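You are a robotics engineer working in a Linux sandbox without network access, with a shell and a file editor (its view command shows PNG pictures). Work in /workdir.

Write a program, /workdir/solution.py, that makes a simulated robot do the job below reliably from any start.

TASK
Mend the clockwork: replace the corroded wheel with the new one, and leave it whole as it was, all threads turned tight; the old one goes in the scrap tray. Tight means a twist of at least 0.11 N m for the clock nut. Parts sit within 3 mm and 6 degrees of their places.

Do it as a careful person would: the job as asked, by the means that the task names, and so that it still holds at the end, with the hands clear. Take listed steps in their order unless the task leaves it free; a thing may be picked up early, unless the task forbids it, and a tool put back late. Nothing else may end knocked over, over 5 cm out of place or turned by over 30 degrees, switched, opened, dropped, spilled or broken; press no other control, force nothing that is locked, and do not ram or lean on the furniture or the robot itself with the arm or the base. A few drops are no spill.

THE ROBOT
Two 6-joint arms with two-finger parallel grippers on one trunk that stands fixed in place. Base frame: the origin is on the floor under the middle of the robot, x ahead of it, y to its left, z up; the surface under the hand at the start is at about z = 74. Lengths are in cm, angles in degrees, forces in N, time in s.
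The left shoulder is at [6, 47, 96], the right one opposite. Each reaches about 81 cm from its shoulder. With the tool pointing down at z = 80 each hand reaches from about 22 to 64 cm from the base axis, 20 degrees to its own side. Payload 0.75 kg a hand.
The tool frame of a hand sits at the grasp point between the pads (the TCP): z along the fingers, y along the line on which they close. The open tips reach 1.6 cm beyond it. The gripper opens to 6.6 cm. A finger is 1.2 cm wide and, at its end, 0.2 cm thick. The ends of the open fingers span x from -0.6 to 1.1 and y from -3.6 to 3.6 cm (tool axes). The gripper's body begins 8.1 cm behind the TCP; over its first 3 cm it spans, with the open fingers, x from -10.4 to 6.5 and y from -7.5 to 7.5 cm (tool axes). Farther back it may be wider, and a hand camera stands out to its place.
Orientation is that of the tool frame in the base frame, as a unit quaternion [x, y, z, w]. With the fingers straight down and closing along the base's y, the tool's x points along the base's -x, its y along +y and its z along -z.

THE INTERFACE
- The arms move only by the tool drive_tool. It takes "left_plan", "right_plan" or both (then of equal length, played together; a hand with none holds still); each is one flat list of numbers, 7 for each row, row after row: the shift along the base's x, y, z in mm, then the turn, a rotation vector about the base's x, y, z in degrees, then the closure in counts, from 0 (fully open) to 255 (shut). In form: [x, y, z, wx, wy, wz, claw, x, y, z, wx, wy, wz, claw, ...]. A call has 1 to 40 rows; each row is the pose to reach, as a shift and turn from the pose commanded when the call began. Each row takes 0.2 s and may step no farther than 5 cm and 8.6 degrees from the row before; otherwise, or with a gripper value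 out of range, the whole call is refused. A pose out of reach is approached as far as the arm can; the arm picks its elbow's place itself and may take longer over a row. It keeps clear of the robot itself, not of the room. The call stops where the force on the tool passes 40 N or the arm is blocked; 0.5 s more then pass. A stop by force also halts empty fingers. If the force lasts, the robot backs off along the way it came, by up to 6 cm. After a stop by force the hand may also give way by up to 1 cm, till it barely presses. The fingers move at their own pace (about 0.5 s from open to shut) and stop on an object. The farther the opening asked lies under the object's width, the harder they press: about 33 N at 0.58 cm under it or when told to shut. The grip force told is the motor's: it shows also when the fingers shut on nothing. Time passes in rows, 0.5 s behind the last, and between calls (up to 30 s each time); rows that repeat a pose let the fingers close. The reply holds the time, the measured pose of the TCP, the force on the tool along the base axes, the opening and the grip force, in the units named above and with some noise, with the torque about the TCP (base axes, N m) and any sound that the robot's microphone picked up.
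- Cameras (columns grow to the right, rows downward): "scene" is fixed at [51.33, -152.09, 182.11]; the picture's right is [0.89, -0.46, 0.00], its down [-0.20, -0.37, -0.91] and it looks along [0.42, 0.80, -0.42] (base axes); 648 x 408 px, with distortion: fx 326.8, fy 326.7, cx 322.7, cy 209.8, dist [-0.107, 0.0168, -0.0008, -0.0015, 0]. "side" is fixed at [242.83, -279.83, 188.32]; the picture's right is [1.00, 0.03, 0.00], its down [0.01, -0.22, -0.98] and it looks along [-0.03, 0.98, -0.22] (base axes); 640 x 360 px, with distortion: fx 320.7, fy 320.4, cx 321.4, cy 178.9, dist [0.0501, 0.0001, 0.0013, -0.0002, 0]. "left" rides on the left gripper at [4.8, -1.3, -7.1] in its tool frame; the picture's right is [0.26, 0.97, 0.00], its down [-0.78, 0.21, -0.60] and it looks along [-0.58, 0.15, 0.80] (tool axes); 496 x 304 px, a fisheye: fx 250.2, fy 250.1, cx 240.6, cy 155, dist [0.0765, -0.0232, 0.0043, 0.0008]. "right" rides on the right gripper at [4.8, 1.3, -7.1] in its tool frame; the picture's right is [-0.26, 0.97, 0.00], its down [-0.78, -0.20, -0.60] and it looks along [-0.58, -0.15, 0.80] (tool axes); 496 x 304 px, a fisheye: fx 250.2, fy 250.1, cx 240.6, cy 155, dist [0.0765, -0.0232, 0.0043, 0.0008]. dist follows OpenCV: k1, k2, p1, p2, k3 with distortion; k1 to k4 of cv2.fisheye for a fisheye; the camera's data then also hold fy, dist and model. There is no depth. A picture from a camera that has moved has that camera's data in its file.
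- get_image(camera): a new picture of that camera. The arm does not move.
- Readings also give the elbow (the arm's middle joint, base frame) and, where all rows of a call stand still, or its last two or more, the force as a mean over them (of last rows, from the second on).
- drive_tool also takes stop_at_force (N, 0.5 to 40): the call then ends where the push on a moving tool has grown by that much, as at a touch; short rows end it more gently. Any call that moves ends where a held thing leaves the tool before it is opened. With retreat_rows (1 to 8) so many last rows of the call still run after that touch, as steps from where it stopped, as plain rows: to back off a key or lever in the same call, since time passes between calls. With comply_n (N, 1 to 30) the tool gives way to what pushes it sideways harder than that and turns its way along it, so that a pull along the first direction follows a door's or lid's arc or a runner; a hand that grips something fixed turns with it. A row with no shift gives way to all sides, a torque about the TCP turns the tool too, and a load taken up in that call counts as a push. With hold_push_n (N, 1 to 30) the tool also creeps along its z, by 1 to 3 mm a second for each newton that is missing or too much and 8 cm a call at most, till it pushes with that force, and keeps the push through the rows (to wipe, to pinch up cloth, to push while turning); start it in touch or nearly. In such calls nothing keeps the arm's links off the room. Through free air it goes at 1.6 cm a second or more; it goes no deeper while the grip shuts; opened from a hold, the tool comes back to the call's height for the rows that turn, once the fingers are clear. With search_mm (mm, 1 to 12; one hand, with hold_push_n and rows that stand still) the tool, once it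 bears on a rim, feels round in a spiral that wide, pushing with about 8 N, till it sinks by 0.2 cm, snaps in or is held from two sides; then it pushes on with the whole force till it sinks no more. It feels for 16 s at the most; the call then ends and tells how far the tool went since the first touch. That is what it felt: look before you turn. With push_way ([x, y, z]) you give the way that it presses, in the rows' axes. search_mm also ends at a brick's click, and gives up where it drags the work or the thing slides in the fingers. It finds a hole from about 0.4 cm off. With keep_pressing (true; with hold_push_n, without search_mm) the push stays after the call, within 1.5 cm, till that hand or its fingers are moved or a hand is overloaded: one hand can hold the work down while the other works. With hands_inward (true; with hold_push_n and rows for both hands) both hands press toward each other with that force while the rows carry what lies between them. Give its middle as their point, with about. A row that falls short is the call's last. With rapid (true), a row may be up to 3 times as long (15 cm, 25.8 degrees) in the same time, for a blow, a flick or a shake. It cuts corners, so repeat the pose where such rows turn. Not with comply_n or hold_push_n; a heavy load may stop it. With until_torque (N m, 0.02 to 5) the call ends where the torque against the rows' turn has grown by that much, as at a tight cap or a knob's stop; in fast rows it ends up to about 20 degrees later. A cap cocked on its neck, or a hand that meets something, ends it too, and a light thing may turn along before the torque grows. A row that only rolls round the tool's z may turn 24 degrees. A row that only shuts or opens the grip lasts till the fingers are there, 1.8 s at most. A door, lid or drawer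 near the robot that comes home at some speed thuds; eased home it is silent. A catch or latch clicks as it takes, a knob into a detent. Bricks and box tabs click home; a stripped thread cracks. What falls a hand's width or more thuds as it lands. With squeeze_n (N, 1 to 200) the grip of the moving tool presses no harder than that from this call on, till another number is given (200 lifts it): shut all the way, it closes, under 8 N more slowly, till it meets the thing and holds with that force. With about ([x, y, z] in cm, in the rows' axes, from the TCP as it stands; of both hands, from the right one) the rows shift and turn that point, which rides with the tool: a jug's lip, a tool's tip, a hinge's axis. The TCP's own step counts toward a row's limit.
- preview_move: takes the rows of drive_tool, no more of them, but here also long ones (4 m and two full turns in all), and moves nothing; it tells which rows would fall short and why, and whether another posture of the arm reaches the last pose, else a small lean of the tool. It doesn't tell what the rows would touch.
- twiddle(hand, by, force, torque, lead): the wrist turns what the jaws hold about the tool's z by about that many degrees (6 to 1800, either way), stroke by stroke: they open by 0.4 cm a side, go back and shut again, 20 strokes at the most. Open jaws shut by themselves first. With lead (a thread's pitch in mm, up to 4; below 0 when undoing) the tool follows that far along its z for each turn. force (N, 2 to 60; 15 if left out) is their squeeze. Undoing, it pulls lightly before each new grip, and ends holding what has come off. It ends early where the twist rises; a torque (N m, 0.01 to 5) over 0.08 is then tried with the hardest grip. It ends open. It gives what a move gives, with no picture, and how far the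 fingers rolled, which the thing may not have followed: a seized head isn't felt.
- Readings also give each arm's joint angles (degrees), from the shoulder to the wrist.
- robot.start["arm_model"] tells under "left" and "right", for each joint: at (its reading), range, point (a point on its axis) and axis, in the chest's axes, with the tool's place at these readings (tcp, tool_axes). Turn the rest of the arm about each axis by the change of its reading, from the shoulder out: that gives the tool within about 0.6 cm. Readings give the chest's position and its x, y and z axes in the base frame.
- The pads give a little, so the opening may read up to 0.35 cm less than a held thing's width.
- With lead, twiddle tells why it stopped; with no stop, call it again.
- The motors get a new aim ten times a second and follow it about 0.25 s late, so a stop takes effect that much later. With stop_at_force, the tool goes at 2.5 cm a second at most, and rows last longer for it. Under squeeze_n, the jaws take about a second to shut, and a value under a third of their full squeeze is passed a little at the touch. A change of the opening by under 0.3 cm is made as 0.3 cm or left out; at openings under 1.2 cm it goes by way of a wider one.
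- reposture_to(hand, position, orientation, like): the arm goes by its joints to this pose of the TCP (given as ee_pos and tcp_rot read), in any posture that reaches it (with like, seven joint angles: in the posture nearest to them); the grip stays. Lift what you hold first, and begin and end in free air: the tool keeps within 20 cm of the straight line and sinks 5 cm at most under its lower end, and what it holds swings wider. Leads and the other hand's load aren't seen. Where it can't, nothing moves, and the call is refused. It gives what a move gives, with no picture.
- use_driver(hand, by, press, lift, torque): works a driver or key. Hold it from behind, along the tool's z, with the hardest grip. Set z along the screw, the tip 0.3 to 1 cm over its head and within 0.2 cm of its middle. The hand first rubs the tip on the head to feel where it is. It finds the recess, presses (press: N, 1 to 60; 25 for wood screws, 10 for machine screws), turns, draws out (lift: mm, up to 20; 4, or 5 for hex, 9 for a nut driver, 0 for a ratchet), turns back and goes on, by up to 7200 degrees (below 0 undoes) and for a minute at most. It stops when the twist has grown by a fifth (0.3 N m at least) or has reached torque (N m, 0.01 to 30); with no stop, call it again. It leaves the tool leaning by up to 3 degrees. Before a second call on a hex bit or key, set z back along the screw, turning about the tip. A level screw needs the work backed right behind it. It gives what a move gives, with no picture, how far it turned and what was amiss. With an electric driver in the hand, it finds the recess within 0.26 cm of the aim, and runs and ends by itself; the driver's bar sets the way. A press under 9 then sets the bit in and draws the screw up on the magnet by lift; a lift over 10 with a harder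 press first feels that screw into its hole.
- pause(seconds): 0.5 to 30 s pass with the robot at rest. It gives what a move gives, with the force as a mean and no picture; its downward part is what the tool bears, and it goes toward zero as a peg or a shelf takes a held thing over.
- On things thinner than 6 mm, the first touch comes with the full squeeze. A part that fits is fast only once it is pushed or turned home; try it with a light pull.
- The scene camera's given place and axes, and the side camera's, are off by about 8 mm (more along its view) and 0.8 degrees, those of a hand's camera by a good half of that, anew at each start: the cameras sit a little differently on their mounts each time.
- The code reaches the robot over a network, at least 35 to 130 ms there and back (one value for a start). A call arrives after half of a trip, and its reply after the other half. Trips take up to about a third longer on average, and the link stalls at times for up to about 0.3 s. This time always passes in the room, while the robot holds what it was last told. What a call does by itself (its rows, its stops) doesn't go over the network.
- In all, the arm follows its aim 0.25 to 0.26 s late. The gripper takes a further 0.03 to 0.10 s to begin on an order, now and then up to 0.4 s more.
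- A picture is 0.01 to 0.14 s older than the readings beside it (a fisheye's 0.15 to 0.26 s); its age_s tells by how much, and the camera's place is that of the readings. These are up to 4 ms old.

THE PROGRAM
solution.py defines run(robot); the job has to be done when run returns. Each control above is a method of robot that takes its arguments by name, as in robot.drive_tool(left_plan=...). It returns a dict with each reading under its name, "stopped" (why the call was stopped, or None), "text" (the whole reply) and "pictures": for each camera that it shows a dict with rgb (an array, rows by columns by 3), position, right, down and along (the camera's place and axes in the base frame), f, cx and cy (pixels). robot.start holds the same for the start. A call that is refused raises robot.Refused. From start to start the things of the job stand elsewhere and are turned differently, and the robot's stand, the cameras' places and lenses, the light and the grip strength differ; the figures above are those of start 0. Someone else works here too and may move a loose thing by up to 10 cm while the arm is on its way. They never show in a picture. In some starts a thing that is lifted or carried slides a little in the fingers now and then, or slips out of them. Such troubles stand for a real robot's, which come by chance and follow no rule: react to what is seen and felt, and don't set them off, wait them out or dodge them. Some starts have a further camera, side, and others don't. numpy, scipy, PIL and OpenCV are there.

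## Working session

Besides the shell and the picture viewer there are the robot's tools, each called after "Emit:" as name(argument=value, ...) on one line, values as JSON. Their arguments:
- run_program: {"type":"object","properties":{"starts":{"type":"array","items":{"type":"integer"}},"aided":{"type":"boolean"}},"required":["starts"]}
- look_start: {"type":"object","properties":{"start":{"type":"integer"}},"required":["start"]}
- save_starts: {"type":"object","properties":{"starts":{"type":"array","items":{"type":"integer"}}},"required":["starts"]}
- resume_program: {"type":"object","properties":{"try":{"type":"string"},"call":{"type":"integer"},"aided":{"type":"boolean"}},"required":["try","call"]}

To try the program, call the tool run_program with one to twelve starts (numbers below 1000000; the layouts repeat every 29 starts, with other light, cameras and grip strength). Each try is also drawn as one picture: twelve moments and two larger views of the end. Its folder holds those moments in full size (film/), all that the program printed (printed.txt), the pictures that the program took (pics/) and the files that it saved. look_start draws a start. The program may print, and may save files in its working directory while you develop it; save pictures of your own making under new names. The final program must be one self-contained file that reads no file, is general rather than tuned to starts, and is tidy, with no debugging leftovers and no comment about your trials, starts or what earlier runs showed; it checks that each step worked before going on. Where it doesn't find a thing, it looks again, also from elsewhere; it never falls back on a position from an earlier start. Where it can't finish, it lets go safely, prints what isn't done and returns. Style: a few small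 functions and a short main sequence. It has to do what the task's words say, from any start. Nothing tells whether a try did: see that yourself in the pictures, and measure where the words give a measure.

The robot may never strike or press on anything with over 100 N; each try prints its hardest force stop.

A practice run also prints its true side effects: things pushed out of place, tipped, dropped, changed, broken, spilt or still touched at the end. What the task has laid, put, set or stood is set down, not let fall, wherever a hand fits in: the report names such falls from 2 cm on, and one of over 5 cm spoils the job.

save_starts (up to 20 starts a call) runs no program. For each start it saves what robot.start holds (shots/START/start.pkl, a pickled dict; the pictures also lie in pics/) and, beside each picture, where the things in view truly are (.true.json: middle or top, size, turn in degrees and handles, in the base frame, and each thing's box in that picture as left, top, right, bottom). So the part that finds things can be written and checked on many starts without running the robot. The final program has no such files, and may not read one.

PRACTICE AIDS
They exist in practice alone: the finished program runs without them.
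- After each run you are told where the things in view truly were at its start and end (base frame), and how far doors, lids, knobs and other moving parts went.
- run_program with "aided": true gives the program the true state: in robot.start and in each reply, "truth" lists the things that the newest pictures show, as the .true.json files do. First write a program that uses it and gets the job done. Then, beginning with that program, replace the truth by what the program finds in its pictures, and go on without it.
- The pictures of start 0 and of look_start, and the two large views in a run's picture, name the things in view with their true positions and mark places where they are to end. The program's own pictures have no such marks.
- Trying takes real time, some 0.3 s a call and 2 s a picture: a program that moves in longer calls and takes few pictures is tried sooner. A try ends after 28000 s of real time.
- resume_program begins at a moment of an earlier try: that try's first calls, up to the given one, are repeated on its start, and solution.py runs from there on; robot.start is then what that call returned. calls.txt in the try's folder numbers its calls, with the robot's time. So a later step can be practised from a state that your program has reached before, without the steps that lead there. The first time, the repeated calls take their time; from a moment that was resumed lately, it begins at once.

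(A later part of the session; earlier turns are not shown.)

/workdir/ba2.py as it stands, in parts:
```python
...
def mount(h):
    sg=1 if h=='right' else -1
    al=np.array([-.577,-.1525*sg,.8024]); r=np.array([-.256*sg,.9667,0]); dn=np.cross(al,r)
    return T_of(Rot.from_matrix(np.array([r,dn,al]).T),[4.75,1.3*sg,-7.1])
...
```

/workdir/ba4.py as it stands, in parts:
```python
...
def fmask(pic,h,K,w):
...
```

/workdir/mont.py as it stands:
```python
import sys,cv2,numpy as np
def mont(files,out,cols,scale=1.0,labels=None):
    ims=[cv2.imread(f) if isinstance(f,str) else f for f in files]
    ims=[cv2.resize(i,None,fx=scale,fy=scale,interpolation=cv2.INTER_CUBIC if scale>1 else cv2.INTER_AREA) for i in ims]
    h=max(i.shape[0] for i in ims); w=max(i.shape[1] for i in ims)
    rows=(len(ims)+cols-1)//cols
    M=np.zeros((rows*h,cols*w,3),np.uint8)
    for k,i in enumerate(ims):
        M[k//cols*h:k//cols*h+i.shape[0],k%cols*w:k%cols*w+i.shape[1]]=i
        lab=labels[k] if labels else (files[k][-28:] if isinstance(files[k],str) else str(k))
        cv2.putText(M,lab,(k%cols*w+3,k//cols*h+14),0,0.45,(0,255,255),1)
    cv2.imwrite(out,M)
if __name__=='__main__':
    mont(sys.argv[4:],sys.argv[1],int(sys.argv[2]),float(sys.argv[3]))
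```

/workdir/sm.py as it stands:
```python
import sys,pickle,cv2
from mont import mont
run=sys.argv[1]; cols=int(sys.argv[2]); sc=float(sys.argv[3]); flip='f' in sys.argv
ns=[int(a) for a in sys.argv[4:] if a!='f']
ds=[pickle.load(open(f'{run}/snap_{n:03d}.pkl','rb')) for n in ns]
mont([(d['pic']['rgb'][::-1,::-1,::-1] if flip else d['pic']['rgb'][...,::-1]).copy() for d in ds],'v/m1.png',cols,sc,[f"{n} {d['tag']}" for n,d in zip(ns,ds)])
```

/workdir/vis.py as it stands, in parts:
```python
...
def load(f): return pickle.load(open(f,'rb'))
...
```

Emit:
resume_program(try="019_start3", call=185, aided=true)

```text
start 3: the program ran to its end; ended at 376 s after 170 calls; force stops 0; side effects: worn wheel is still touched; picture: runs/020_start3/film.png
truly, at the start (base frame, cm): clock movement middle [43.0, -9.1, 80.8], turned -108.0 degrees; hour wheel middle [43.0, -9.1, 83.3], turned -108.0 degrees; new wheel middle [37.1, 14.3, 74.9], turned -37.0 degrees; dial ring middle [43.6, -9.3, 83.2], turned -108.0 degrees; minute hand middle [46.1, -10.1, 85.8], turned -108.0 degrees; hour hand middle [45.2, -9.8, 84.7], turned -108.0 degrees; clock nut middle [43.0, -9.1, 87.1], turned -108.0 degrees; corroded wheel middle [41.1, -5.4, 81.7], turned -108.0 degrees; scrap tray top [52.0, -36.0, 74.4], turned -90.0 degrees; scrap tray middle [52.0, -36.0, 75.2], turned -90.0 degrees
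truly, at the end (base frame, cm): clock movement middle [43.0, -9.1, 80.8], turned -108.0 degrees; hour wheel middle [35.0, -34.7, 75.8], turned -112.0 degrees; new wheel middle [37.1, 14.3, 74.9], turned -37.0 degrees; dial ring middle [35.4, -34.9, 74.4], turned -108.0 degrees; minute hand middle [41.8, -54.0, 74.5], turned -81.0 degrees; hour hand middle [32.9, -50.5, 74.5], turned -91.0 degrees; clock nut middle [45.6, -50.7, 74.7], turned -30.0 degrees; corroded wheel middle [40.9, -5.1, 84.2], turned -107.0 degrees; scrap tray top [52.0, -36.0, 74.4], turned -90.0 degrees; scrap tray middle [52.0, -36.0, 75.2], turned -90.0 degrees; leaflet middle [71.3, -25.0, 87.3], turned -92.0 degrees
el ([41.0, -5.3, 84.1], -108.0, 1, [83.2, 85.0])
     clock movement ([43.0, -9.1, 80.8], -108.0, 0, [74.0, 87.6])
SAVED oldheld at 309.2
offset 0 0
  servo 1.1/-2/0.5 0.3/1/0.4
     corroded wheel ([41.1, -5.4, 83.8], -108.0, 0, [83.0, 84.7])
  descend 20.3(-0.5,0.5)F-2 17.6(-0.5,0.7)F-1 17.2(-0.2,-0.9)F0 14.4(0.5,-0.2)F-1 12.8(0.1,0.0)F-1 11.5(-0.1,0.1)F-0 9.8(-0.1,-0.2)F1 7.0(0.2,0.1)F1 1.9(0.3,0.1)F-0 0.6(0.3,-0.0)F0 0.3(0.2,-0.0)F2 0.3(0.2,-0.0)F1 0.3(0.2,-0.0)F1 0.3(0.2,-0.0)F1 0.3(0.0,-0.1)F2 0.3(0.0,-0.1)F3 0.3(-0.0,-0.1)F2 0.3(-0.1,-0.1)F2 0.1(-0.3,-0.2)F3
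     corroded wheel ([41.1, -5.4, 81.7], -108.0, 0, [80.8, 82.5])
     clock movement ([43.0, -9.1, 80.8], -108.0, 0, [74.0, 87.6])
  rise -20.5(0.1,-0.1)F-1 -14.7(0.1,-0.5)F-2 -7.8(-0.9,-0.6)F-2 -2.1(-1.0,-0.1)F-2 -0.1(-0.6,0.4)F-3
offset 0.1 0
  servo 0.9/-2/0.7 0.1/-0/0.7
     corroded wheel ([41.1, -5.5, 84.0], -108.0, 1, [83.0, 84.9])
  descend 20.8(0.2,-0.1)F-1 18.6(0.2,0.1)F-2 16.2(0.5,-0.9)F-1 14.5(0.4,-0.9)F-2 13.0(0.4,-0.6)F-1 10.4(0.7,-0.7)F-2 8.9(0.9,-0.6)F-0 7.3(0.6,-0.6)F0 4.8(0.7,-0.7)F0 3.4(0.5,-0.6)F0 2.3(0.3,-0.8)F1 1.0(0.3,-1.0)F0 0.1(0.3,-0.6)F4
     corroded wheel ([41.1, -5.4, 81.7], -107.0, 0, [80.8, 82.5])
     clock movement ([43.0, -9.1, 80.8], -108.0, 0, [74.0, 87.6])
  rise -21.3(0.3,0.0)F-2 -13.5(-0.2,-0.2)F-3 -6.0(-1.7,0.8)F-3 0.4(-5.0,4.5)F-4
offset 0 0.1
  servo 7.5/-2/1.3 8.1/-5/0.8 2.2/0/0.8 0.7/-0/0.8 1.1/-0/0.7 1.1/-0/0.6 1.0/1/0.8 0.4/1/0.8
     corroded wheel ([40.9, -5.5, 83.9], -108.0, 1, [83.0, 84.8])
  descend 20.0(-0.3,-1.3)F-1 17.4(-0.1,-0.8)F-2 15.0(-0.2,-0.4)F0 12.0(-0.4,-0.4)F-2 11.0(-0.5,-0.1)F-1 10.1(-0.4,-0.1)F-0 7.8(-0.3,-0.5)F-0 5.9(-0.3,-0.1)F-0 4.1(-0.2,-0.2)F0 2.2(-0.2,-0.2)F-0 1.5(-0.4,0.0)F-0 0.3(-0.2,0.0)F1
     corroded wheel ([41.1, -5.4, 81.7], -108.0, 1, [80.7, 82.6])
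     clock movement ([43.0, -9.1, 80.8], -108.0, 0, [74.0, 87.6])
  rise -20.1(-0.2,-0.1)F-5 -19.5(0.0,-0.2)F-7 -18.8(0.2,-0.1)F-8 -10.0(0.2,0.0)F-6 -4.1(3.9,4.5)F-2 2.1(0.3,0.3)F-0
offset -0.2 0
  servo 2.6/-4/0.3 1.0/-0/0.0 0.5/-0/0.3 0.8/-0/0.4 1.2/-0/0.2 0.4/-0/0.2 0.5/-0/0.3 0.6/-0/0.3 0.4/-1/0.2
     corroded wheel ([41.0, -5.3, 84.0], -108.0, 0, [83.1, 84.8])
  descend 22.5(-1.4,0.2)F-0 20.5(0.4,0.0)F-1 19.2(1.0,-0.6)F7 19.2(0.7,-1.0)F8
     corroded wheel ([40.9, -5.1, 83.5], -107.0, 0, [82.7, 84.4])
     clock movement ([43.0, -9.1, 80.8], -108.0, 0, [74.0, 87.6])
  rise -5.8(0.1,-0.0)F4 -6.1(0.7,3.4)F-2 -2.7(1.1,1.4)F-2 0.4(0.2,-0.5)F-0
real 156.12451672554016
```

```bash
cd /workdir; cat runs/020_start3/printed.txt
```

```text
lift 8.01 pos [36.66 -5.89 93.51] F [0.9, 1.0, -4.1] T [0.1, 0.07, -0.05] w 3.11 22.4 q6 -18.0 None t 237.8
  servo 7.7/-185/2.0 4.9/1/0.9 2.5/0/1.1
     dial ring ([35.1, -34.6, 76.0], -108.0, 7, [74.3, 77.7])
  servo 2.5/-10/1.1 1.0/-1/1.1
down -0.32 pos [ 28.69 -31.95  75.96] F [-0.7, 0.0, 0.5] T [0.09, 0.07, -0.03] w 3.11 22.8 q6 -40.6 None t 245.3
down -0.22 pos [ 28.68 -31.95  75.74] F [0.0, 0.4, 0.3] T [0.08, 0.07, -0.01] w 3.11 23.3 q6 -40.6 None t 246.1
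down -0.22 pos [ 28.68 -32.    75.52] F [-1.4, 0.9, 3.9] T [-0.02, -0.06, -0.07] w 3.11 23.0 q6 -40.6 None t 246.9
     dial ring ([35.4, -34.9, 74.6], -108.0, 1, [73.9, 75.3])
open pos [ 28.29 -31.88  75.52] F [-7.2, 1.6, 9.2] T [0.05, -0.09, 0.0] w 4.4 0.0 q6 -40.5 None t 248.3
lift 4.41 pos [ 28.16 -32.2   79.93] F [-1.2, -0.1, -2.8] T [0.03, -0.05, -0.04] w 4.59 0.1 q6 -40.8 None t 250.5
     dial ring ([35.4, -34.9, 74.4], -108.0, 0, [74.0, 74.9])
SAVED dial at 253.2
  servo 2.2/-23/1.2 0.7/-1/0.3
clock fit 98 0.12 [ 0.14 -0.01 -0.01  0.24  0.34  0.02]
  servo 2.2/-66/0.3 2.2/0/0.6 1.2/-0/1.1 0.2/0/1.0
grip pos [42.9  -8.24 85.01] F [-3.6, -3.7, -0.3] T [0.05, -0.02, 0.03] w 1.48 23.0 q6 1.1 None t 262.6
     hour wheel ([42.9, -9.1, 83.3], -109.0, 0, [81.5, 85.1])
  rise -60.1(-0.3,-0.4)F-2 -50.7(-0.6,-0.7)F-4 -45.6(-0.1,-0.3)F-3 -41.1(0.1,0.1)F-3 -32.9(0.1,-0.1)F-5 -24.9(0.4,0.5)F-4 -16.7(0.7,0.4)F-3 -8.7(-1.3,0.6)F-4 -1.3(0.3,0.2)F-2 -0.4(0.4,-0.3)F-3
     hour wheel ([42.9, -9.1, 90.1], -111.0, 3, [88.1, 92.1])
lift 2.88 pos [42.93 -8.11 94.65] F [0.1, -1.0, -3.2] T [0.03, -0.06, 0.0] w 1.48 23.2 q6 0.6 None t 271.9
  servo 5.1/-172/1.6 3.4/1/0.6 1.6/0/0.8
     hour wheel ([34.7, -34.6, 77.1], -110.0, 3, [75.1, 79.2])
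  servo 1.6/-10/0.8 0.9/-0/0.9
down -0.24 pos [ 35.1  -33.92  77.81] F [-3.0, -0.6, 0.3] T [0.0, 0.04, -0.08] w 1.48 23.0 q6 -21.3 None t 279.1
down -0.17 pos [ 35.24 -33.93  77.64] F [-3.2, 0.2, 2.5] T [-0.06, 0.03, -0.07] w 1.44 23.1 q6 -21.4 None t 279.9
down -0.02 pos [ 35.26 -33.94  77.62] F [-4.4, -1.1, 7.8] T [-0.01, 0.09, -0.06] w 1.44 23.3 q6 -21.4 None t 280.7
     hour wheel ([35.0, -34.7, 75.8], -112.0, 0, [74.0, 77.6])
open pos [ 35.27 -34.04  77.39] F [-2.3, -0.3, 0.9] T [-0.03, 0.04, -0.03] w 3.55 0.1 q6 -22.0 None t 282.1
lift 4.26 pos [ 34.94 -34.11  81.65] F [-0.5, 0.7, -3.4] T [0.0, -0.08, -0.06] w 3.55 0.0 q6 -22.6 None t 284.3
     hour wheel ([35.0, -34.7, 75.8], -112.0, 0, [74.0, 77.6])
SAVED hw at 287.0
  servo 2.5/-26/2.2 2.8/-1/0.4
clock fit 77 0.07 [-0.22  0.02 -0.02 -0.51 -0.01 -0.  ]
  servo 5.6/-46/0.4 2.3/1/0.1 1.0/1/0.6
clock fit 64 0.13 [ 0.02  0.02 -0.03  0.23 -0.3  -0.07]
  servo 0.7/-39/0.6 0.9/1/0.3 0.6/-1/0.6 0.8/0/0.5 0.6/-1/0.7 2.5/-1/0.3 1.9/3/0.8 1.0/0/0.8 0.3/1/0.5
grip pos [40.78 -4.53 82.98] F [0.6, 1.3, -0.1] T [0.06, -0.02, 0.0] w 1.44 23.2 q6 -67.5 None t 302.8
     corroded wheel ([41.1, -5.4, 81.7], -108.0, 0, [80.8, 82.5])
  rise -19.1(-0.4,-0.4)F-2 -14.3(-0.5,-0.5)F-2 -14.4(-0.0,-0.1)F-2 -11.8(0.2,-0.2)F-4 -8.2(0.4,-0.1)F-1 -2.5(-3.1,3.7)F-2 -0.4(0.6,-0.3)F-3
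     corroded wheel ([41.0, -5.3, 84.1], -108.0, 1, [83.2, 85.0])
     clock movement ([43.0, -9.1, 80.8], -108.0, 0, [74.0, 87.6])
SAVED oldheld at 309.2
offset 0 0
  servo 1.1/-2/0.5 0.3/1/0.4
     corroded wheel ([41.1, -5.4, 83.8], -108.0, 0, [83.0, 84.7])
  descend 20.3(-0.5,0.5)F-2 17.6(-0.5,0.7)F-1 17.2(-0.2,-0.9)F0 14.4(0.5,-0.2)F-1 12.8(0.1,0.0)F-1 11.5(-0.1,0.1)F-0 9.8(-0.1,-0.2)F1 7.0(0.2,0.1)F1 1.9(0.3,0.1)F-0 0.6(0.3,-0.0)F0 0.3(0.2,-0.0)F2 0.3(0.2,-0.0)F1 0.3(0.2,-0.0)F1 0.3(0.2,-0.0)F1 0.3(0.0,-0.1)F2 0.3(0.0,-0.1)F3 0.3(-0.0,-0.1)F2 0.3(-0.1,-0.1)F2 0.1(-0.3,-0.2)F3
     corroded wheel ([41.1, -5.4, 81.7], -108.0, 0, [80.8, 82.5])
     clock movement ([43.0, -9.1, 80.8], -108.0, 0, [74.0, 87.6])
  rise -20.5(0.1,-0.1)F-1 -14.7(0.1,-0.5)F-2 -7.8(-0.9,-0.6)F-2 -2.1(-1.0,-0.1)F-2 -0.1(-0.6,0.4)F-3
offset 0.1 0
  servo 0.9/-2/0.7 0.1/-0/0.7
     corroded wheel ([41.1, -5.5, 84.0], -108.0, 1, [83.0, 84.9])
  descend 20.8(0.2,-0.1)F-1 18.6(0.2,0.1)F-2 16.2(0.5,-0.9)F-1 14.5(0.4,-0.9)F-2 13.0(0.4,-0.6)F-1 10.4(0.7,-0.7)F-2 8.9(0.9,-0.6)F-0 7.3(0.6,-0.6)F0 4.8(0.7,-0.7)F0 3.4(0.5,-0.6)F0 2.3(0.3,-0.8)F1 1.0(0.3,-1.0)F0 0.1(0.3,-0.6)F4
     corroded wheel ([41.1, -5.4, 81.7], -107.0, 0, [80.8, 82.5])
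     clock movement ([43.0, -9.1, 80.8], -108.0, 0, [74.0, 87.6])
  rise -21.3(0.3,0.0)F-2 -13.5(-0.2,-0.2)F-3 -6.0(-1.7,0.8)F-3 0.4(-5.0,4.5)F-4
offset 0 0.1
  servo 7.5/-2/1.3 8.1/-5/0.8 2.2/0/0.8 0.7/-0/0.8 1.1/-0/0.7 1.1/-0/0.6 1.0/1/0.8 0.4/1/0.8
     corroded wheel ([40.9, -5.5, 83.9], -108.0, 1, [83.0, 84.8])
  descend 20.0(-0.3,-1.3)F-1 17.4(-0.1,-0.8)F-2 15.0(-0.2,-0.4)F0 12.0(-0.4,-0.4)F-2 11.0(-0.5,-0.1)F-1 10.1(-0.4,-0.1)F-0 7.8(-0.3,-0.5)F-0 5.9(-0.3,-0.1)F-0 4.1(-0.2,-0.2)F0 2.2(-0.2,-0.2)F-0 1.5(-0.4,0.0)F-0 0.3(-0.2,0.0)F1
     corroded wheel ([41.1, -5.4, 81.7], -108.0, 1, [80.7, 82.6])
     clock movement ([43.0, -9.1, 80.8], -108.0, 0, [74.0, 87.6])
  rise -20.1(-0.2,-0.1)F-5 -19.5(0.0,-0.2)F-7 -18.8(0.2,-0.1)F-8 -10.0(0.2,0.0)F-6 -4.1(3.9,4.5)F-2 2.1(0.3,0.3)F-0
offset -0.2 0
  servo 2.6/-4/0.3 1.0/-0/0.0 0.5/-0/0.3 0.8/-0/0.4 1.2/-0/0.2 0.4/-0/0.2 0.5/-0/0.3 0.6/-0/0.3 0.4/-1/0.2
     corroded wheel ([41.0, -5.3, 84.0], -108.0, 0, [83.1, 84.8])
  descend 22.5(-1.4,0.2)F-0 20.5(0.4,0.0)F-1 19.2(1.0,-0.6)F7 19.2(0.7,-1.0)F8
     corroded wheel ([40.9, -5.1, 83.5], -107.0, 0, [82.7, 84.4])
     clock movement ([43.0, -9.1, 80.8], -108.0, 0, [74.0, 87.6])
  rise -5.8(0.1,-0.0)F4 -6.1(0.7,3.4)F-2 -2.7(1.1,1.4)F-2 0.4(0.2,-0.5)F-0
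real 156.12451672554016
```

```bash
cd /workdir; python3 - <<'EOF'
import glob,pickle
for r in ('016','020'):
    print(r,[(i,pickle.load(open(f,'rb'))['tag']) for i,f in enumerate(sorted(glob.glob(f'runs/{r}_start3/snap*.pkl')))])
EOF
cat > ym.py <<'EOF'
import sys,pickle,cv2,numpy as np,glob
from mont import mont
sc=float(sys.argv[1]); ims=[]; ys=[]; labs=[]
for a in sys.argv[2:]:
    r,n,x,y,h=a.split(':'); d=pickle.load(open(glob.glob(f'runs/{int(r):03d}_*')[0]+f'/snap_{int(n):03d}.pkl','rb')); x,y,h=int(x),int(y),int(h)
    im=cv2.getRectSubPix(d['pic']['rgb'],(2*h+1,2*h+1),(x,y)).astype(float)
    ims.append(im[...,::-1].astype(np.uint8)); labs.append(a+' '+d['tag'])
    Y=(im[...,1]-im[...,2])/(im[...,1]+im[...,2]+20); ys.append(cv2.cvtColor(np.clip(60+Y*400,0,255).astype(np.uint8),cv2.COLOR_GRAY2BGR))
mont(ims+ys,'v/m1.png',len(ims),sc,labs*2)
EOF
```

```text
016 [(0, 'fingers'), (1, 'fingers'), (2, 'fingers'), (3, 'clock'), (4, 'clock'), (5, 'clock'), (6, 'clock'), (7, 'clock'), (8, 'clock'), (9, 'clock'), (10, 'nut pre'), (11, 'nut held'), (12, 'over table clock nut'), (13, 'down clock nut'), (14, 'parked clock nut'), (15, 'clock'), (16, 'minute hand pre'), (17, 'minute hand gripped'), (18, 'minute hand held'), (19, 'over table minute hand'), (20, 'down minute hand'), (21, 'parked minute hand'), (22, 'clock'), (23, 'hour hand pre'), (24, 'hour hand gripped'), (25, 'hour hand held'), (26, 'over table hour hand'), (27, 'down hour hand'), (28, 'parked hour hand'), (29, 'clock')]
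020 [(0, 'dial held'), (1, 'over table dial ring'), (2, 'down dial ring'), (3, 'parked dial ring'), (4, 'clock'), (5, 'hw gripped'), (6, 'hw lifted'), (7, 'over table hour wheel'), (8, 'down hour wheel'), (9, 'parked hour wheel'), (10, 'clock'), (11, 'clock'), (12, 'old pre'), (13, 'old gripped'), (14, 'old lifted'), (15, 'old over'), (16, 'old in'), (17, 'old over'), (18, 'old in'), (19, 'old over'), (20, 'old in'), (21, 'old over'), (22, 'old in')]
```

```bash
cd /workdir; python3 ym.py 2.4 16:11:232:105:50 16:14:232:85:50 16:18:232:105:50 16:21:232:85:50 16:25:232:105:50 16:28:232:85:50; cp v/m1.png v/m2.png; python3 sm.py runs/020_start3 3 1 0 1 3 6 10 11 13 14 22
```

```text
(no output)
```

View /workdir/v/m2.png

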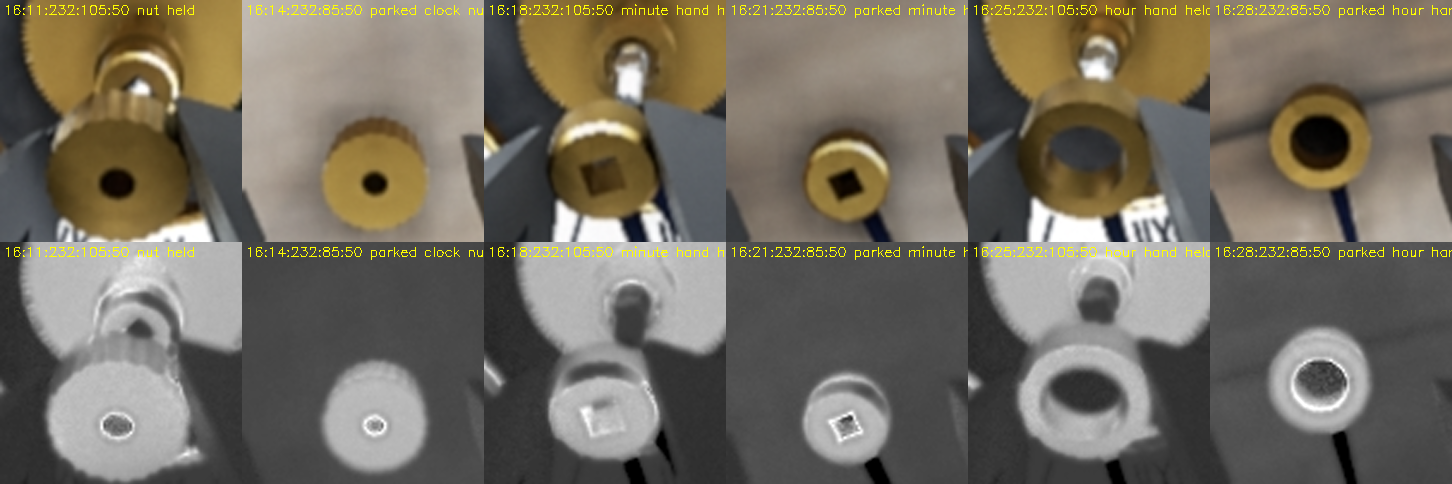

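View /workdir/v/m1.png

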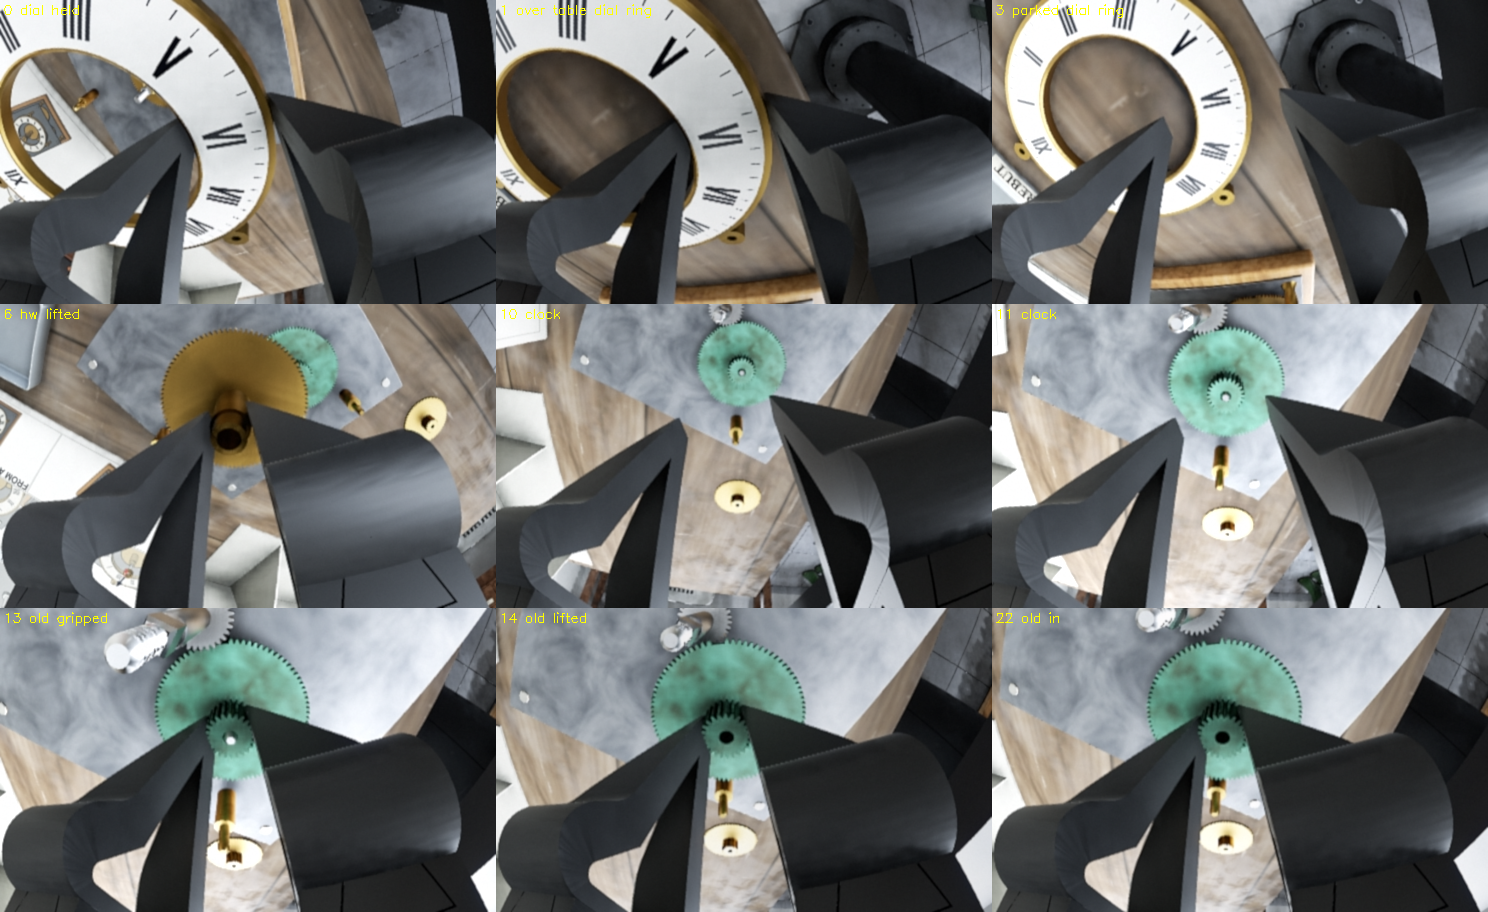

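```bash
cd /workdir; cat tab.py; python3 - <<'EOF'
import pickle,json,numpy as np,glob
for s in range(29):
    d=pickle.load(open(f'shots/{s}/start.pkl','rb')); T={}
    for f in glob.glob(f'shots/{s}/pics/*.true.json'):
        for t in json.load(open(f))['things']:
            if 'centre' in t: T[t['name']]=t
    c=T['clock movement']; g=lambda n:T[n]['centre'][:2] if n in T else None
    print(s,'clock',c['centre'][:2],c['yaw'],c['foot_top_z'][0],'wheel',g('new wheel'),'tray',g('scrap tray'),T['scrap tray']['yaw'],'L',d['left_ee_pos'],'R',d['right_ee_pos'],d['chest position'] if 'chest position' in d else [k for k in d if 'chest' in k])
EOF
```

```text
from vis import *
from mont import mont
import sys,json
def proj_any(pic,P):
    Q=ap(inv(camT(pic)),P)
    if pic.get('model')=='fisheye' or len(pic['dist'])==4: return project(pic,Q),Q[...,2]>.2*np.linalg.norm(Q,axis=-1)
    x,y=Q[...,0]/Q[...,2],Q[...,1]/Q[...,2]; k1,k2,p1,p2,k3=pic['dist']; r=x*x+y*y; s=1+r*(k1+r*(k2+r*k3))
    return np.stack([pic['cx']+pic['f']*(x*s+2*p1*x*y+p2*(r+2*x*x)),pic['cy']+pic['fy']*(y*s+p1*(r+2*y*y)+2*p2*x*y)],-1),(Q[...,2]>0)&(r<2)
if __name__=='__main__':
  ims=[]; ss=[int(a) for a in sys.argv[1:]]
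  for s in ss:
    d=load(f'shots/{s}/start.pkl'); pic=d['pictures']['scene']; ppc=3
    X,Y=np.meshgrid(np.arange(90,10,-1/ppc),np.arange(80,-80,-1/ppc),indexing='ij')
    uv,ok=proj_any(pic,np.stack([X,Y,0*X+74],-1)); im=sample(pic['rgb'],uv)[...,::-1].copy(); im[~ok]=0
    for x in range(20,90,10): cv2.line(im,(0,(90-x)*ppc),(8,(90-x)*ppc),(0,0,255)); cv2.putText(im,str(x),(9,(90-x)*ppc+4),0,.35,(0,0,255))
    for y in range(-70,80,10): cv2.line(im,((80-y)*ppc,232),((80-y)*ppc,240),(0,0,255)); cv2.putText(im,str(y),((80-y)*ppc-8,230),0,.3,(0,0,255))
    ims.append(im)
  mont(ims,'v/m1.png',4,1,[str(s) for s in ss])
0 clock [46.3, -5.0] -74.0 74.0 wheel [53.9, 20.1] tray [52.0, -36.0] -90.0 L [34.64, 6.84, 102.7] R [31.0, -16.94, 107.64] [0.03, -0.02, 96.0]Traceback (most recent call last):
  File "<stdin>", line 8, in <module>
KeyError: 'scrap tray'
```

```bash
cd /workdir; cat > lay.py <<'EOF'
import pickle,json,numpy as np,glob
def things(s):
    T={}
    for f in glob.glob(f'/workdir/shots/{s}/pics/*.true.json'):
        for t in json.load(open(f))['things']:
            if 'centre' in t: T[t['name']]=t
    return T
if __name__=='__main__':
  for s in range(29):
    d=pickle.load(open(f'shots/{s}/start.pkl','rb')); T=things(s)
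    c=T['clock movement']; g=lambda n:(T[n]['centre'][:2],T[n]['yaw']) if n in T else None
    print(s,c['centre'][:2],c['yaw'],c['foot_top_z'][0],'wheel',g('new wheel'),'tray',g('scrap tray'),'L',np.round(d['left_ee_pos']),'R',np.round(d['right_ee_pos']),np.round(d['chest position'],1))
EOF
python3 lay.py
```

```text
0 [46.3, -5.0] -74.0 74.0 wheel ([53.9, 20.1], 165.0) tray ([52.0, -36.0], -90.0) L [ 35.   7. 103.] R [ 31. -17. 108.] [ 0. -0. 96.]
1 [41.0, -3.7] -95.0 74.0 wheel ([52.5, 14.0], 88.0) tray None L [ 33.  13. 103.] R [ 26. -13. 109.] [-0.  0. 96.]
2 [45.8, 8.0] -143.0 74.0 wheel ([55.8, 36.3], -13.0) tray ([52.0, -36.0], -90.0) L [ 32.  15. 105.] R [ 33. -13. 103.] [-0.  0. 96.]
3 [43.0, -9.1] -108.0 74.0 wheel ([37.1, 14.3], -37.0) tray ([52.0, -36.0], -90.0) L [ 35.   5. 103.] R [ 32. -27. 110.] [ 0. -0. 96.]
4 [44.1, 7.9] -95.0 74.0 wheel ([50.2, -10.3], 84.0) tray None L [ 33.  14. 103.] R [ 33. -13. 103.] [-0.  0. 96.]
5 [45.3, 9.9] -44.0 74.0 wheel ([46.8, 34.1], -75.0) tray ([52.0, -36.0], -90.0) L [ 26.  13. 107.] R [ 34.  -9. 103.] [ 0.  0. 96.]
6 [42.8, -8.0] -109.0 74.0 wheel ([37.0, 13.7], 179.0) tray ([47.0, -36.0], -90.0) L [ 35.   4. 103.] R [ 30. -19. 109.] [-0.  0. 96.]
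7 [46.9, 8.3] -56.0 74.0 wheel ([42.0, 32.9], -167.0) tray ([52.0, -36.0], -90.0) L [ 36.  21. 103.] R [ 34. -10. 103.] [ 0.  0. 96.]
8 [44.3, -8.8] -47.0 74.0 wheel ([52.7, 19.6], 127.0) tray None L [ 34.  10. 103.] R [ 28. -22. 115.] [-0. -0. 96.]
9 [46.7, -8.8] -146.0 74.0 wheel ([42.6, 15.5], -60.0) tray ([52.0, -36.0], -90.0) L [ 29.   4. 109.] R [ 30. -18. 108.] [-0.  0. 96.]
10 [41.8, -4.5] -121.0 74.0 wheel ([42.1, 30.4], 42.0) tray ([47.0, -46.0], -90.0) L [ 28.   8. 107.] R [ 32. -15. 103.] [ 0.  0. 96.]
11 [41.2, -10.9] -55.0 74.0 wheel ([43.0, 11.4], -27.0) tray ([47.0, -51.0], -90.0) L [ 29.   4. 107.] R [ 38. -34. 111.] [ 0.  0. 96.]
12 [47.6, 6.0] -98.0 74.0 wheel ([55.8, 41.3], 128.0) tray ([57.0, -31.0], -90.0) L [ 35.  24. 103.] R [ 33. -12. 103.] [-0. -0. 96.]
13 [47.4, -9.7] -112.0 74.0 wheel ([56.4, 26.0], -9.0) tray None L [ 34.   9. 103.] R [ 29. -20. 112.] [-0. -0. 96.]
14 [41.1, -1.9] -89.0 74.0 wheel ([50.9, 19.9], -102.0) tray ([43.7, -24.1], -33.0) L [ 27.  10. 107.] R [ 32. -14. 103.] [-0. -0. 96.]
15 [38.9, 0.6] -96.0 74.0 wheel ([56.7, 13.2], 162.0) tray None L [ 32.  14. 103.] R [ 32. -16. 103.] [ 0. -0. 96.]
16 [43.6, -2.8] -71.0 74.0 wheel ([52.4, 20.5], 108.0) tray ([52.0, -36.0], -90.0) L [ 28.   9. 108.] R [ 30. -19. 110.] [-0. -0. 96.]
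17 [46.5, 9.6] -116.0 74.0 wheel ([35.8, 32.6], 149.0) tray ([52.0, -36.0], -90.0) L [ 31.  17. 108.] R [ 34. -10. 103.] [ 0. -0. 96.]
18 [42.7, -14.1] -65.0 74.0 wheel ([39.9, 6.8], 134.0) tray ([47.0, -41.0], -90.0) L [ 35.   3. 103.] R [ 31. -28. 112.] [-0. -0. 96.]
19 [40.5, -9.2] -86.0 74.0 wheel ([40.4, 31.4], 178.0) tray None L [ 35.   5. 103.] R [ 31. -18. 108.] [-0. -0. 96.]
20 [44.7, -12.4] -36.0 74.0 wheel ([44.1, 19.8], 92.0) tray ([52.0, -46.0], -90.0) L [ 35.   3. 103.] R [ 33. -26. 109.] [ 0.  0. 96.]
21 [40.4, 3.3] -62.0 74.0 wheel ([43.2, 30.7], 128.0) tray None L [ 33.  12. 103.] R [ 31. -16. 109.] [-0.  0. 96.]
22 [48.0, 6.4] -76.0 74.0 wheel ([46.8, 33.2], 125.0) tray ([59.6, -16.9], 174.0) L [ 36.  21. 103.] R [ 34. -11. 103.] [ 0. -0. 96.]
23 [48.2, 9.3] -85.0 74.0 wheel ([54.4, 33.5], -20.0) tray ([52.0, -36.0], -90.0) L [ 30.  18. 109.] R [ 33. -11. 103.] [ 0.  0. 96.]
24 [39.0, 0.0] -89.0 74.0 wheel ([38.6, 21.3], 87.0) tray ([42.0, -36.0], -90.0) L [ 27.  11. 108.] R [ 32. -15. 103.] [ 0.  0. 96.]
25 [39.0, -6.3] -82.0 74.0 wheel ([40.3, 12.5], -164.0) tray ([47.0, -46.0], -90.0) L [ 34.   8. 103.] R [ 31. -28. 112.] [ 0. -0. 96.]
26 [47.0, -5.9] -106.0 74.0 wheel ([53.4, 34.7], -32.0) tray ([57.0, -31.0], -90.0) L [ 28.   8. 107.] R [ 36. -21. 106.] [-0.  0. 96.]
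27 [40.6, -10.4] -110.0 74.0 wheel ([34.0, 12.7], -108.0) tray None L [ 28.   6. 105.] R [ 33. -25. 110.] [ 0.  0. 96.]
28 [42.4, 6.5] -110.0 74.0 wheel ([53.5, 33.5], -44.0) tray None L [ 37.  20. 103.] R [ 28.  -8. 107.] [-0. -0. 96.]
```

```bash
cd /workdir; python3 tab.py 2 4 5 7 12 15 17 21 22 23 24 28; python3 - <<'EOF'
import cv2
im=cv2.imread('/workdir/v/m1.png'); print(im.shape)
EOF
grep -h -o '"name": "[a-z ]*"' shots/1/pics/*.true.json shots/4/pics/*.true.json | sort | uniq -c
```

```text
(720, 1920, 3)
      8 "name": "clock movement"
      4 "name": "clock nut"
      8 "name": "corroded wheel"
      8 "name": "dial ring"
      4 "name": "hour hand"
      8 "name": "hour wheel"
      4 "name": "leaflet"
      8 "name": "minute hand"
      8 "name": "new wheel"
      8 "name": "scrap tray"
```

View /workdir/v/m1.png

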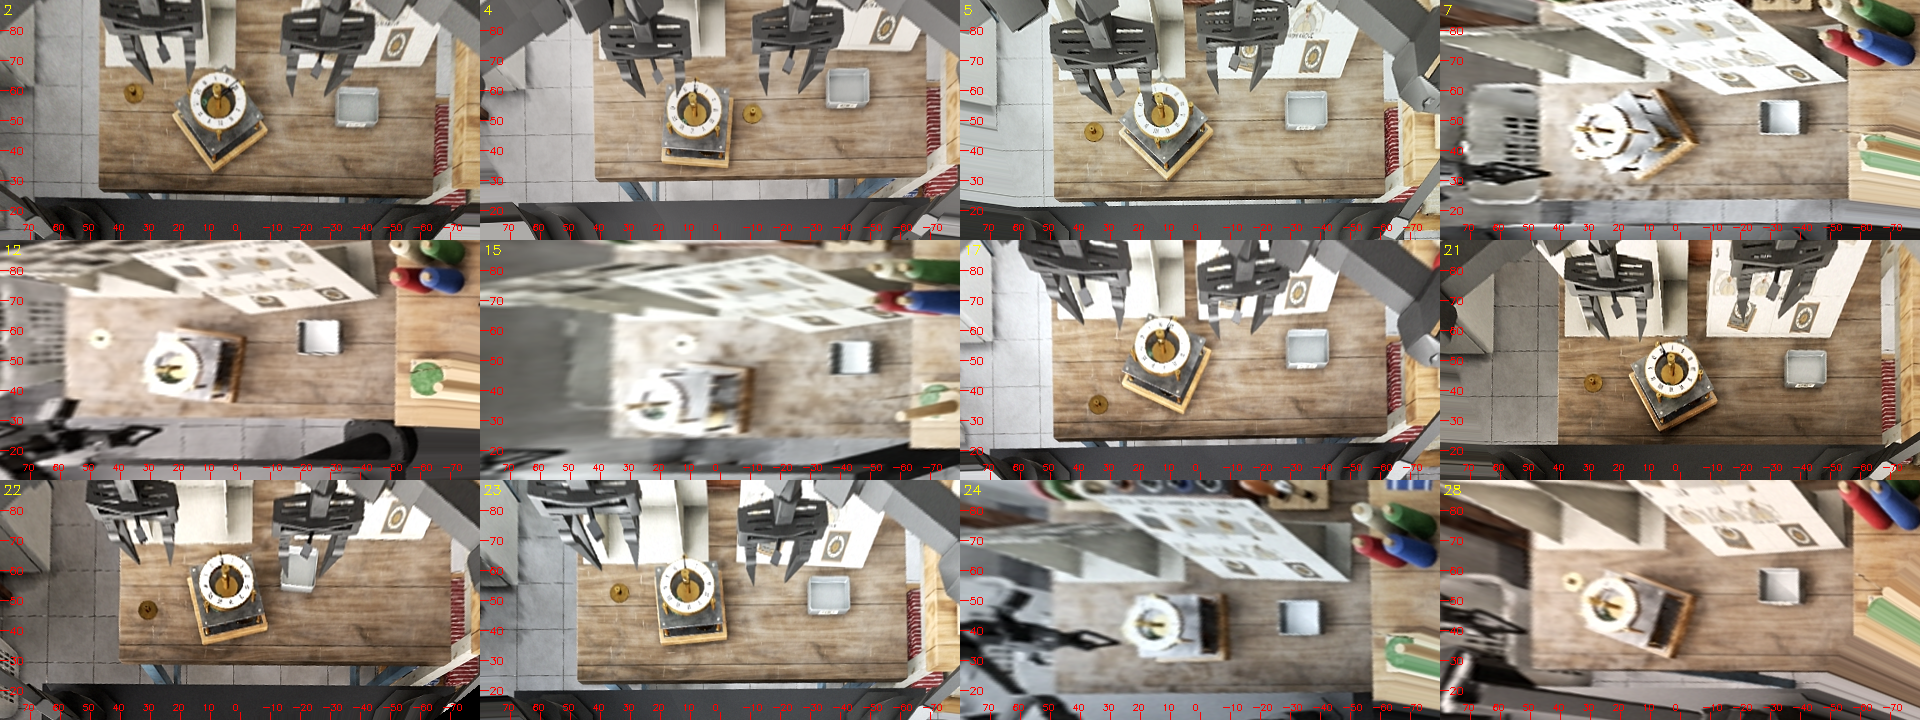

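```bash
cd /workdir; cat > st1.py <<'EOF'
from vis import *
import json,ba4
from ba2 import mount
from mont import mont
ims=[]
for s in range(29):
    d=load(f'shots/{s}/start.pkl'); out=[]
    for h in ('left','right'):
        pic=d['pictures'][h]; im=cv2.GaussianBlur(pic['rgb'].astype(np.float32),(0,0),1); R,G,B=im.transpose(2,0,1)
        W=(R-B)/(R+B+20); Y=(G-B)/(G+B+20); m=ba4.fmask(pic,h,mount(h),6.6); core=cv2.erode(m.astype(np.uint8),np.ones((31,31)))>0
        out.append(f'{h[0]} finger {np.median(W[core]):.3f} {np.median(Y[core]):.3f}')
        for t in json.load(open(glob.glob(f'shots/{s}/pics/*_{h}.true.json')[0]))['things']:
            if t['name'] in('new wheel','scrap tray') and 'box' in t:
                l,tp,r,b=t['box']; cx,cy=(l+r)//2,(tp+b)//2; w=max(2,(r-l)//4); hh=max(2,(b-tp)//4)
                if not(20<cx<476 and 10<cy<294) or m[cy,cx]: continue
                sl=np.s_[cy-hh:cy+hh,cx-w:cx+w]; ring=np.zeros_like(m); ring[max(0,tp-12):b+12,max(0,l-12):r+12]=1; ring[max(0,tp-2):b+2,max(0,l-2):r+2]=0; ring&=~m
                out.append(f"{t['name'][-5:]} {np.median(W[sl]):.2f} {np.median(Y[sl]):.2f} wood {np.median(W[ring]):.2f} {np.median(Y[ring]):.2f}")
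        if s in (0,1,2,4,7,8,13,14,15,19,22,27):
            v=pic['rgb'][...,::-1].copy(); ims.append(v)
    print(s,' | '.join(out))
mont(ims,'v/m1.png',6,.64,[str(s) for s in (0,1,2,4,7,8,13,14,15,19,22,27) for _ in 'lr'])
EOF
python3 st1.py
```

```text
0 l finger 0.036 0.026 | wheel 0.47 0.36 wood 0.15 0.10 | r finger 0.090 0.051 | wheel 0.52 0.38 wood 0.17 0.10 |  tray 0.05 0.03 wood 0.20 0.12
1 l finger -0.026 -0.013 | wheel 0.42 0.34 wood 0.12 0.07 | r finger -0.026 -0.014
2 l finger 0.050 0.031 | wheel 0.51 0.38 wood 0.18 0.11 | r finger 0.025 0.023
3 l finger -0.077 -0.033 | wheel 0.30 0.26 wood 0.06 0.04 | r finger -0.040 -0.022 | wheel 0.19 0.15 wood 0.06 0.03 |  tray -0.03 -0.02 wood 0.07 0.04
4 l finger -0.008 -0.001 | wheel 0.41 0.32 wood 0.11 0.07 | r finger 0.013 0.009 | wheel 0.40 0.32 wood 0.12 0.07
5 l finger 0.049 0.029 | r finger 0.039 0.032
6 l finger 0.066 0.031 | wheel 0.50 0.37 wood 0.18 0.10 |  tray 0.03 0.02 wood 0.20 0.11 | r finger 0.052 0.029 | wheel 0.47 0.35 wood 0.15 0.09 |  tray 0.01 0.01 wood 0.15 0.09
7 l finger -0.002 0.008 | wheel 0.39 0.32 wood 0.12 0.07 | r finger -0.009 0.004
8 l finger -0.012 -0.004 | wheel 0.38 0.31 wood 0.15 0.09 | r finger -0.022 -0.010 | wheel 0.47 0.35 wood 0.13 0.07
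9 l finger 0.009 0.015 | wheel 0.39 0.32 wood 0.13 0.09 | r finger 0.018 0.023 | wheel 0.48 0.37 wood 0.14 0.09 |  tray -0.00 0.01 wood 0.14 0.09
10 l finger 0.019 0.024 | wheel 0.43 0.33 wood 0.17 0.11 | r finger 0.040 0.028
11 l finger -0.038 -0.014 | wheel 0.38 0.31 wood 0.10 0.07 | r finger -0.003 -0.003 | wheel 0.14 0.10 wood 0.08 0.04 |  tray -0.01 -0.00 wood 0.12 0.07
12 l finger 0.028 0.012 | wheel 0.44 0.33 wood 0.13 0.08 | r finger 0.033 0.012 |  tray 0.01 0.00 wood 0.17 0.09
13 l finger -0.033 -0.020 | wheel 0.35 0.29 wood 0.05 0.04 | r finger -0.008 -0.012
14 l finger 0.034 0.026 | wheel 0.42 0.33 wood 0.21 0.12 |  tray 0.01 0.01 wood 0.21 0.12 | r finger 0.035 0.034 |  tray 0.01 0.02 wood 0.21 0.13
15 l finger 0.082 0.031 | wheel 0.51 0.38 wood 0.21 0.11 | r finger 0.027 0.017
16 l finger 0.019 0.010 | wheel 0.40 0.32 wood 0.12 0.07 | r finger 0.026 0.010 |  tray -0.00 -0.00 wood 0.11 0.06
17 l finger 0.046 0.021 | wheel 0.51 0.38 wood 0.21 0.11 | r finger 0.032 0.016 |  tray -0.00 0.00 wood 0.15 0.09
18 l finger -0.062 -0.035 | wheel 0.29 0.25 wood 0.07 0.04 | r finger -0.052 -0.026 | wheel 0.16 0.13 wood 0.05 0.03 |  tray -0.03 -0.01 wood 0.07 0.04
19 l finger 0.017 0.007 | wheel 0.31 0.24 wood 0.14 0.08 | r finger 0.005 0.005
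20 l finger 0.023 0.028 | wheel 0.43 0.34 wood 0.15 0.10 | r finger 0.069 0.043 |  tray 0.03 0.03 wood 0.20 0.11
21 l finger 0.060 0.041 | wheel 0.42 0.28 wood 0.22 0.13 | r finger 0.060 0.053 | wheel 0.52 0.38 wood 0.21 0.13
22 l finger 0.048 0.027 | wheel 0.54 0.40 wood 0.20 0.11 | r finger 0.067 0.034 |  tray 0.05 0.03 wood 0.20 0.11
23 l finger 0.086 0.039 | wheel 0.52 0.38 wood 0.24 0.13 | r finger 0.003 0.011
24 l finger -0.003 -0.004 | wheel 0.36 0.29 wood 0.13 0.07 | r finger -0.016 -0.004 | wheel 0.04 0.04 wood 0.06 0.04 |  tray -0.04 -0.01 wood 0.12 0.07
25 l finger -0.033 -0.013 | wheel 0.41 0.32 wood 0.14 0.08 | r finger -0.035 -0.018 | wheel 0.52 0.39 wood 0.13 0.07 |  tray -0.04 -0.02 wood 0.13 0.07
26 l finger 0.056 0.025 | r finger 0.116 0.046 |  tray 0.07 0.03 wood 0.25 0.12
27 l finger -0.033 -0.018 | wheel 0.43 0.33 wood 0.13 0.07 | r finger 0.005 -0.000
28 l finger 0.024 0.008 | wheel 0.46 0.34 wood 0.14 0.08 | r finger 0.017 0.004
```

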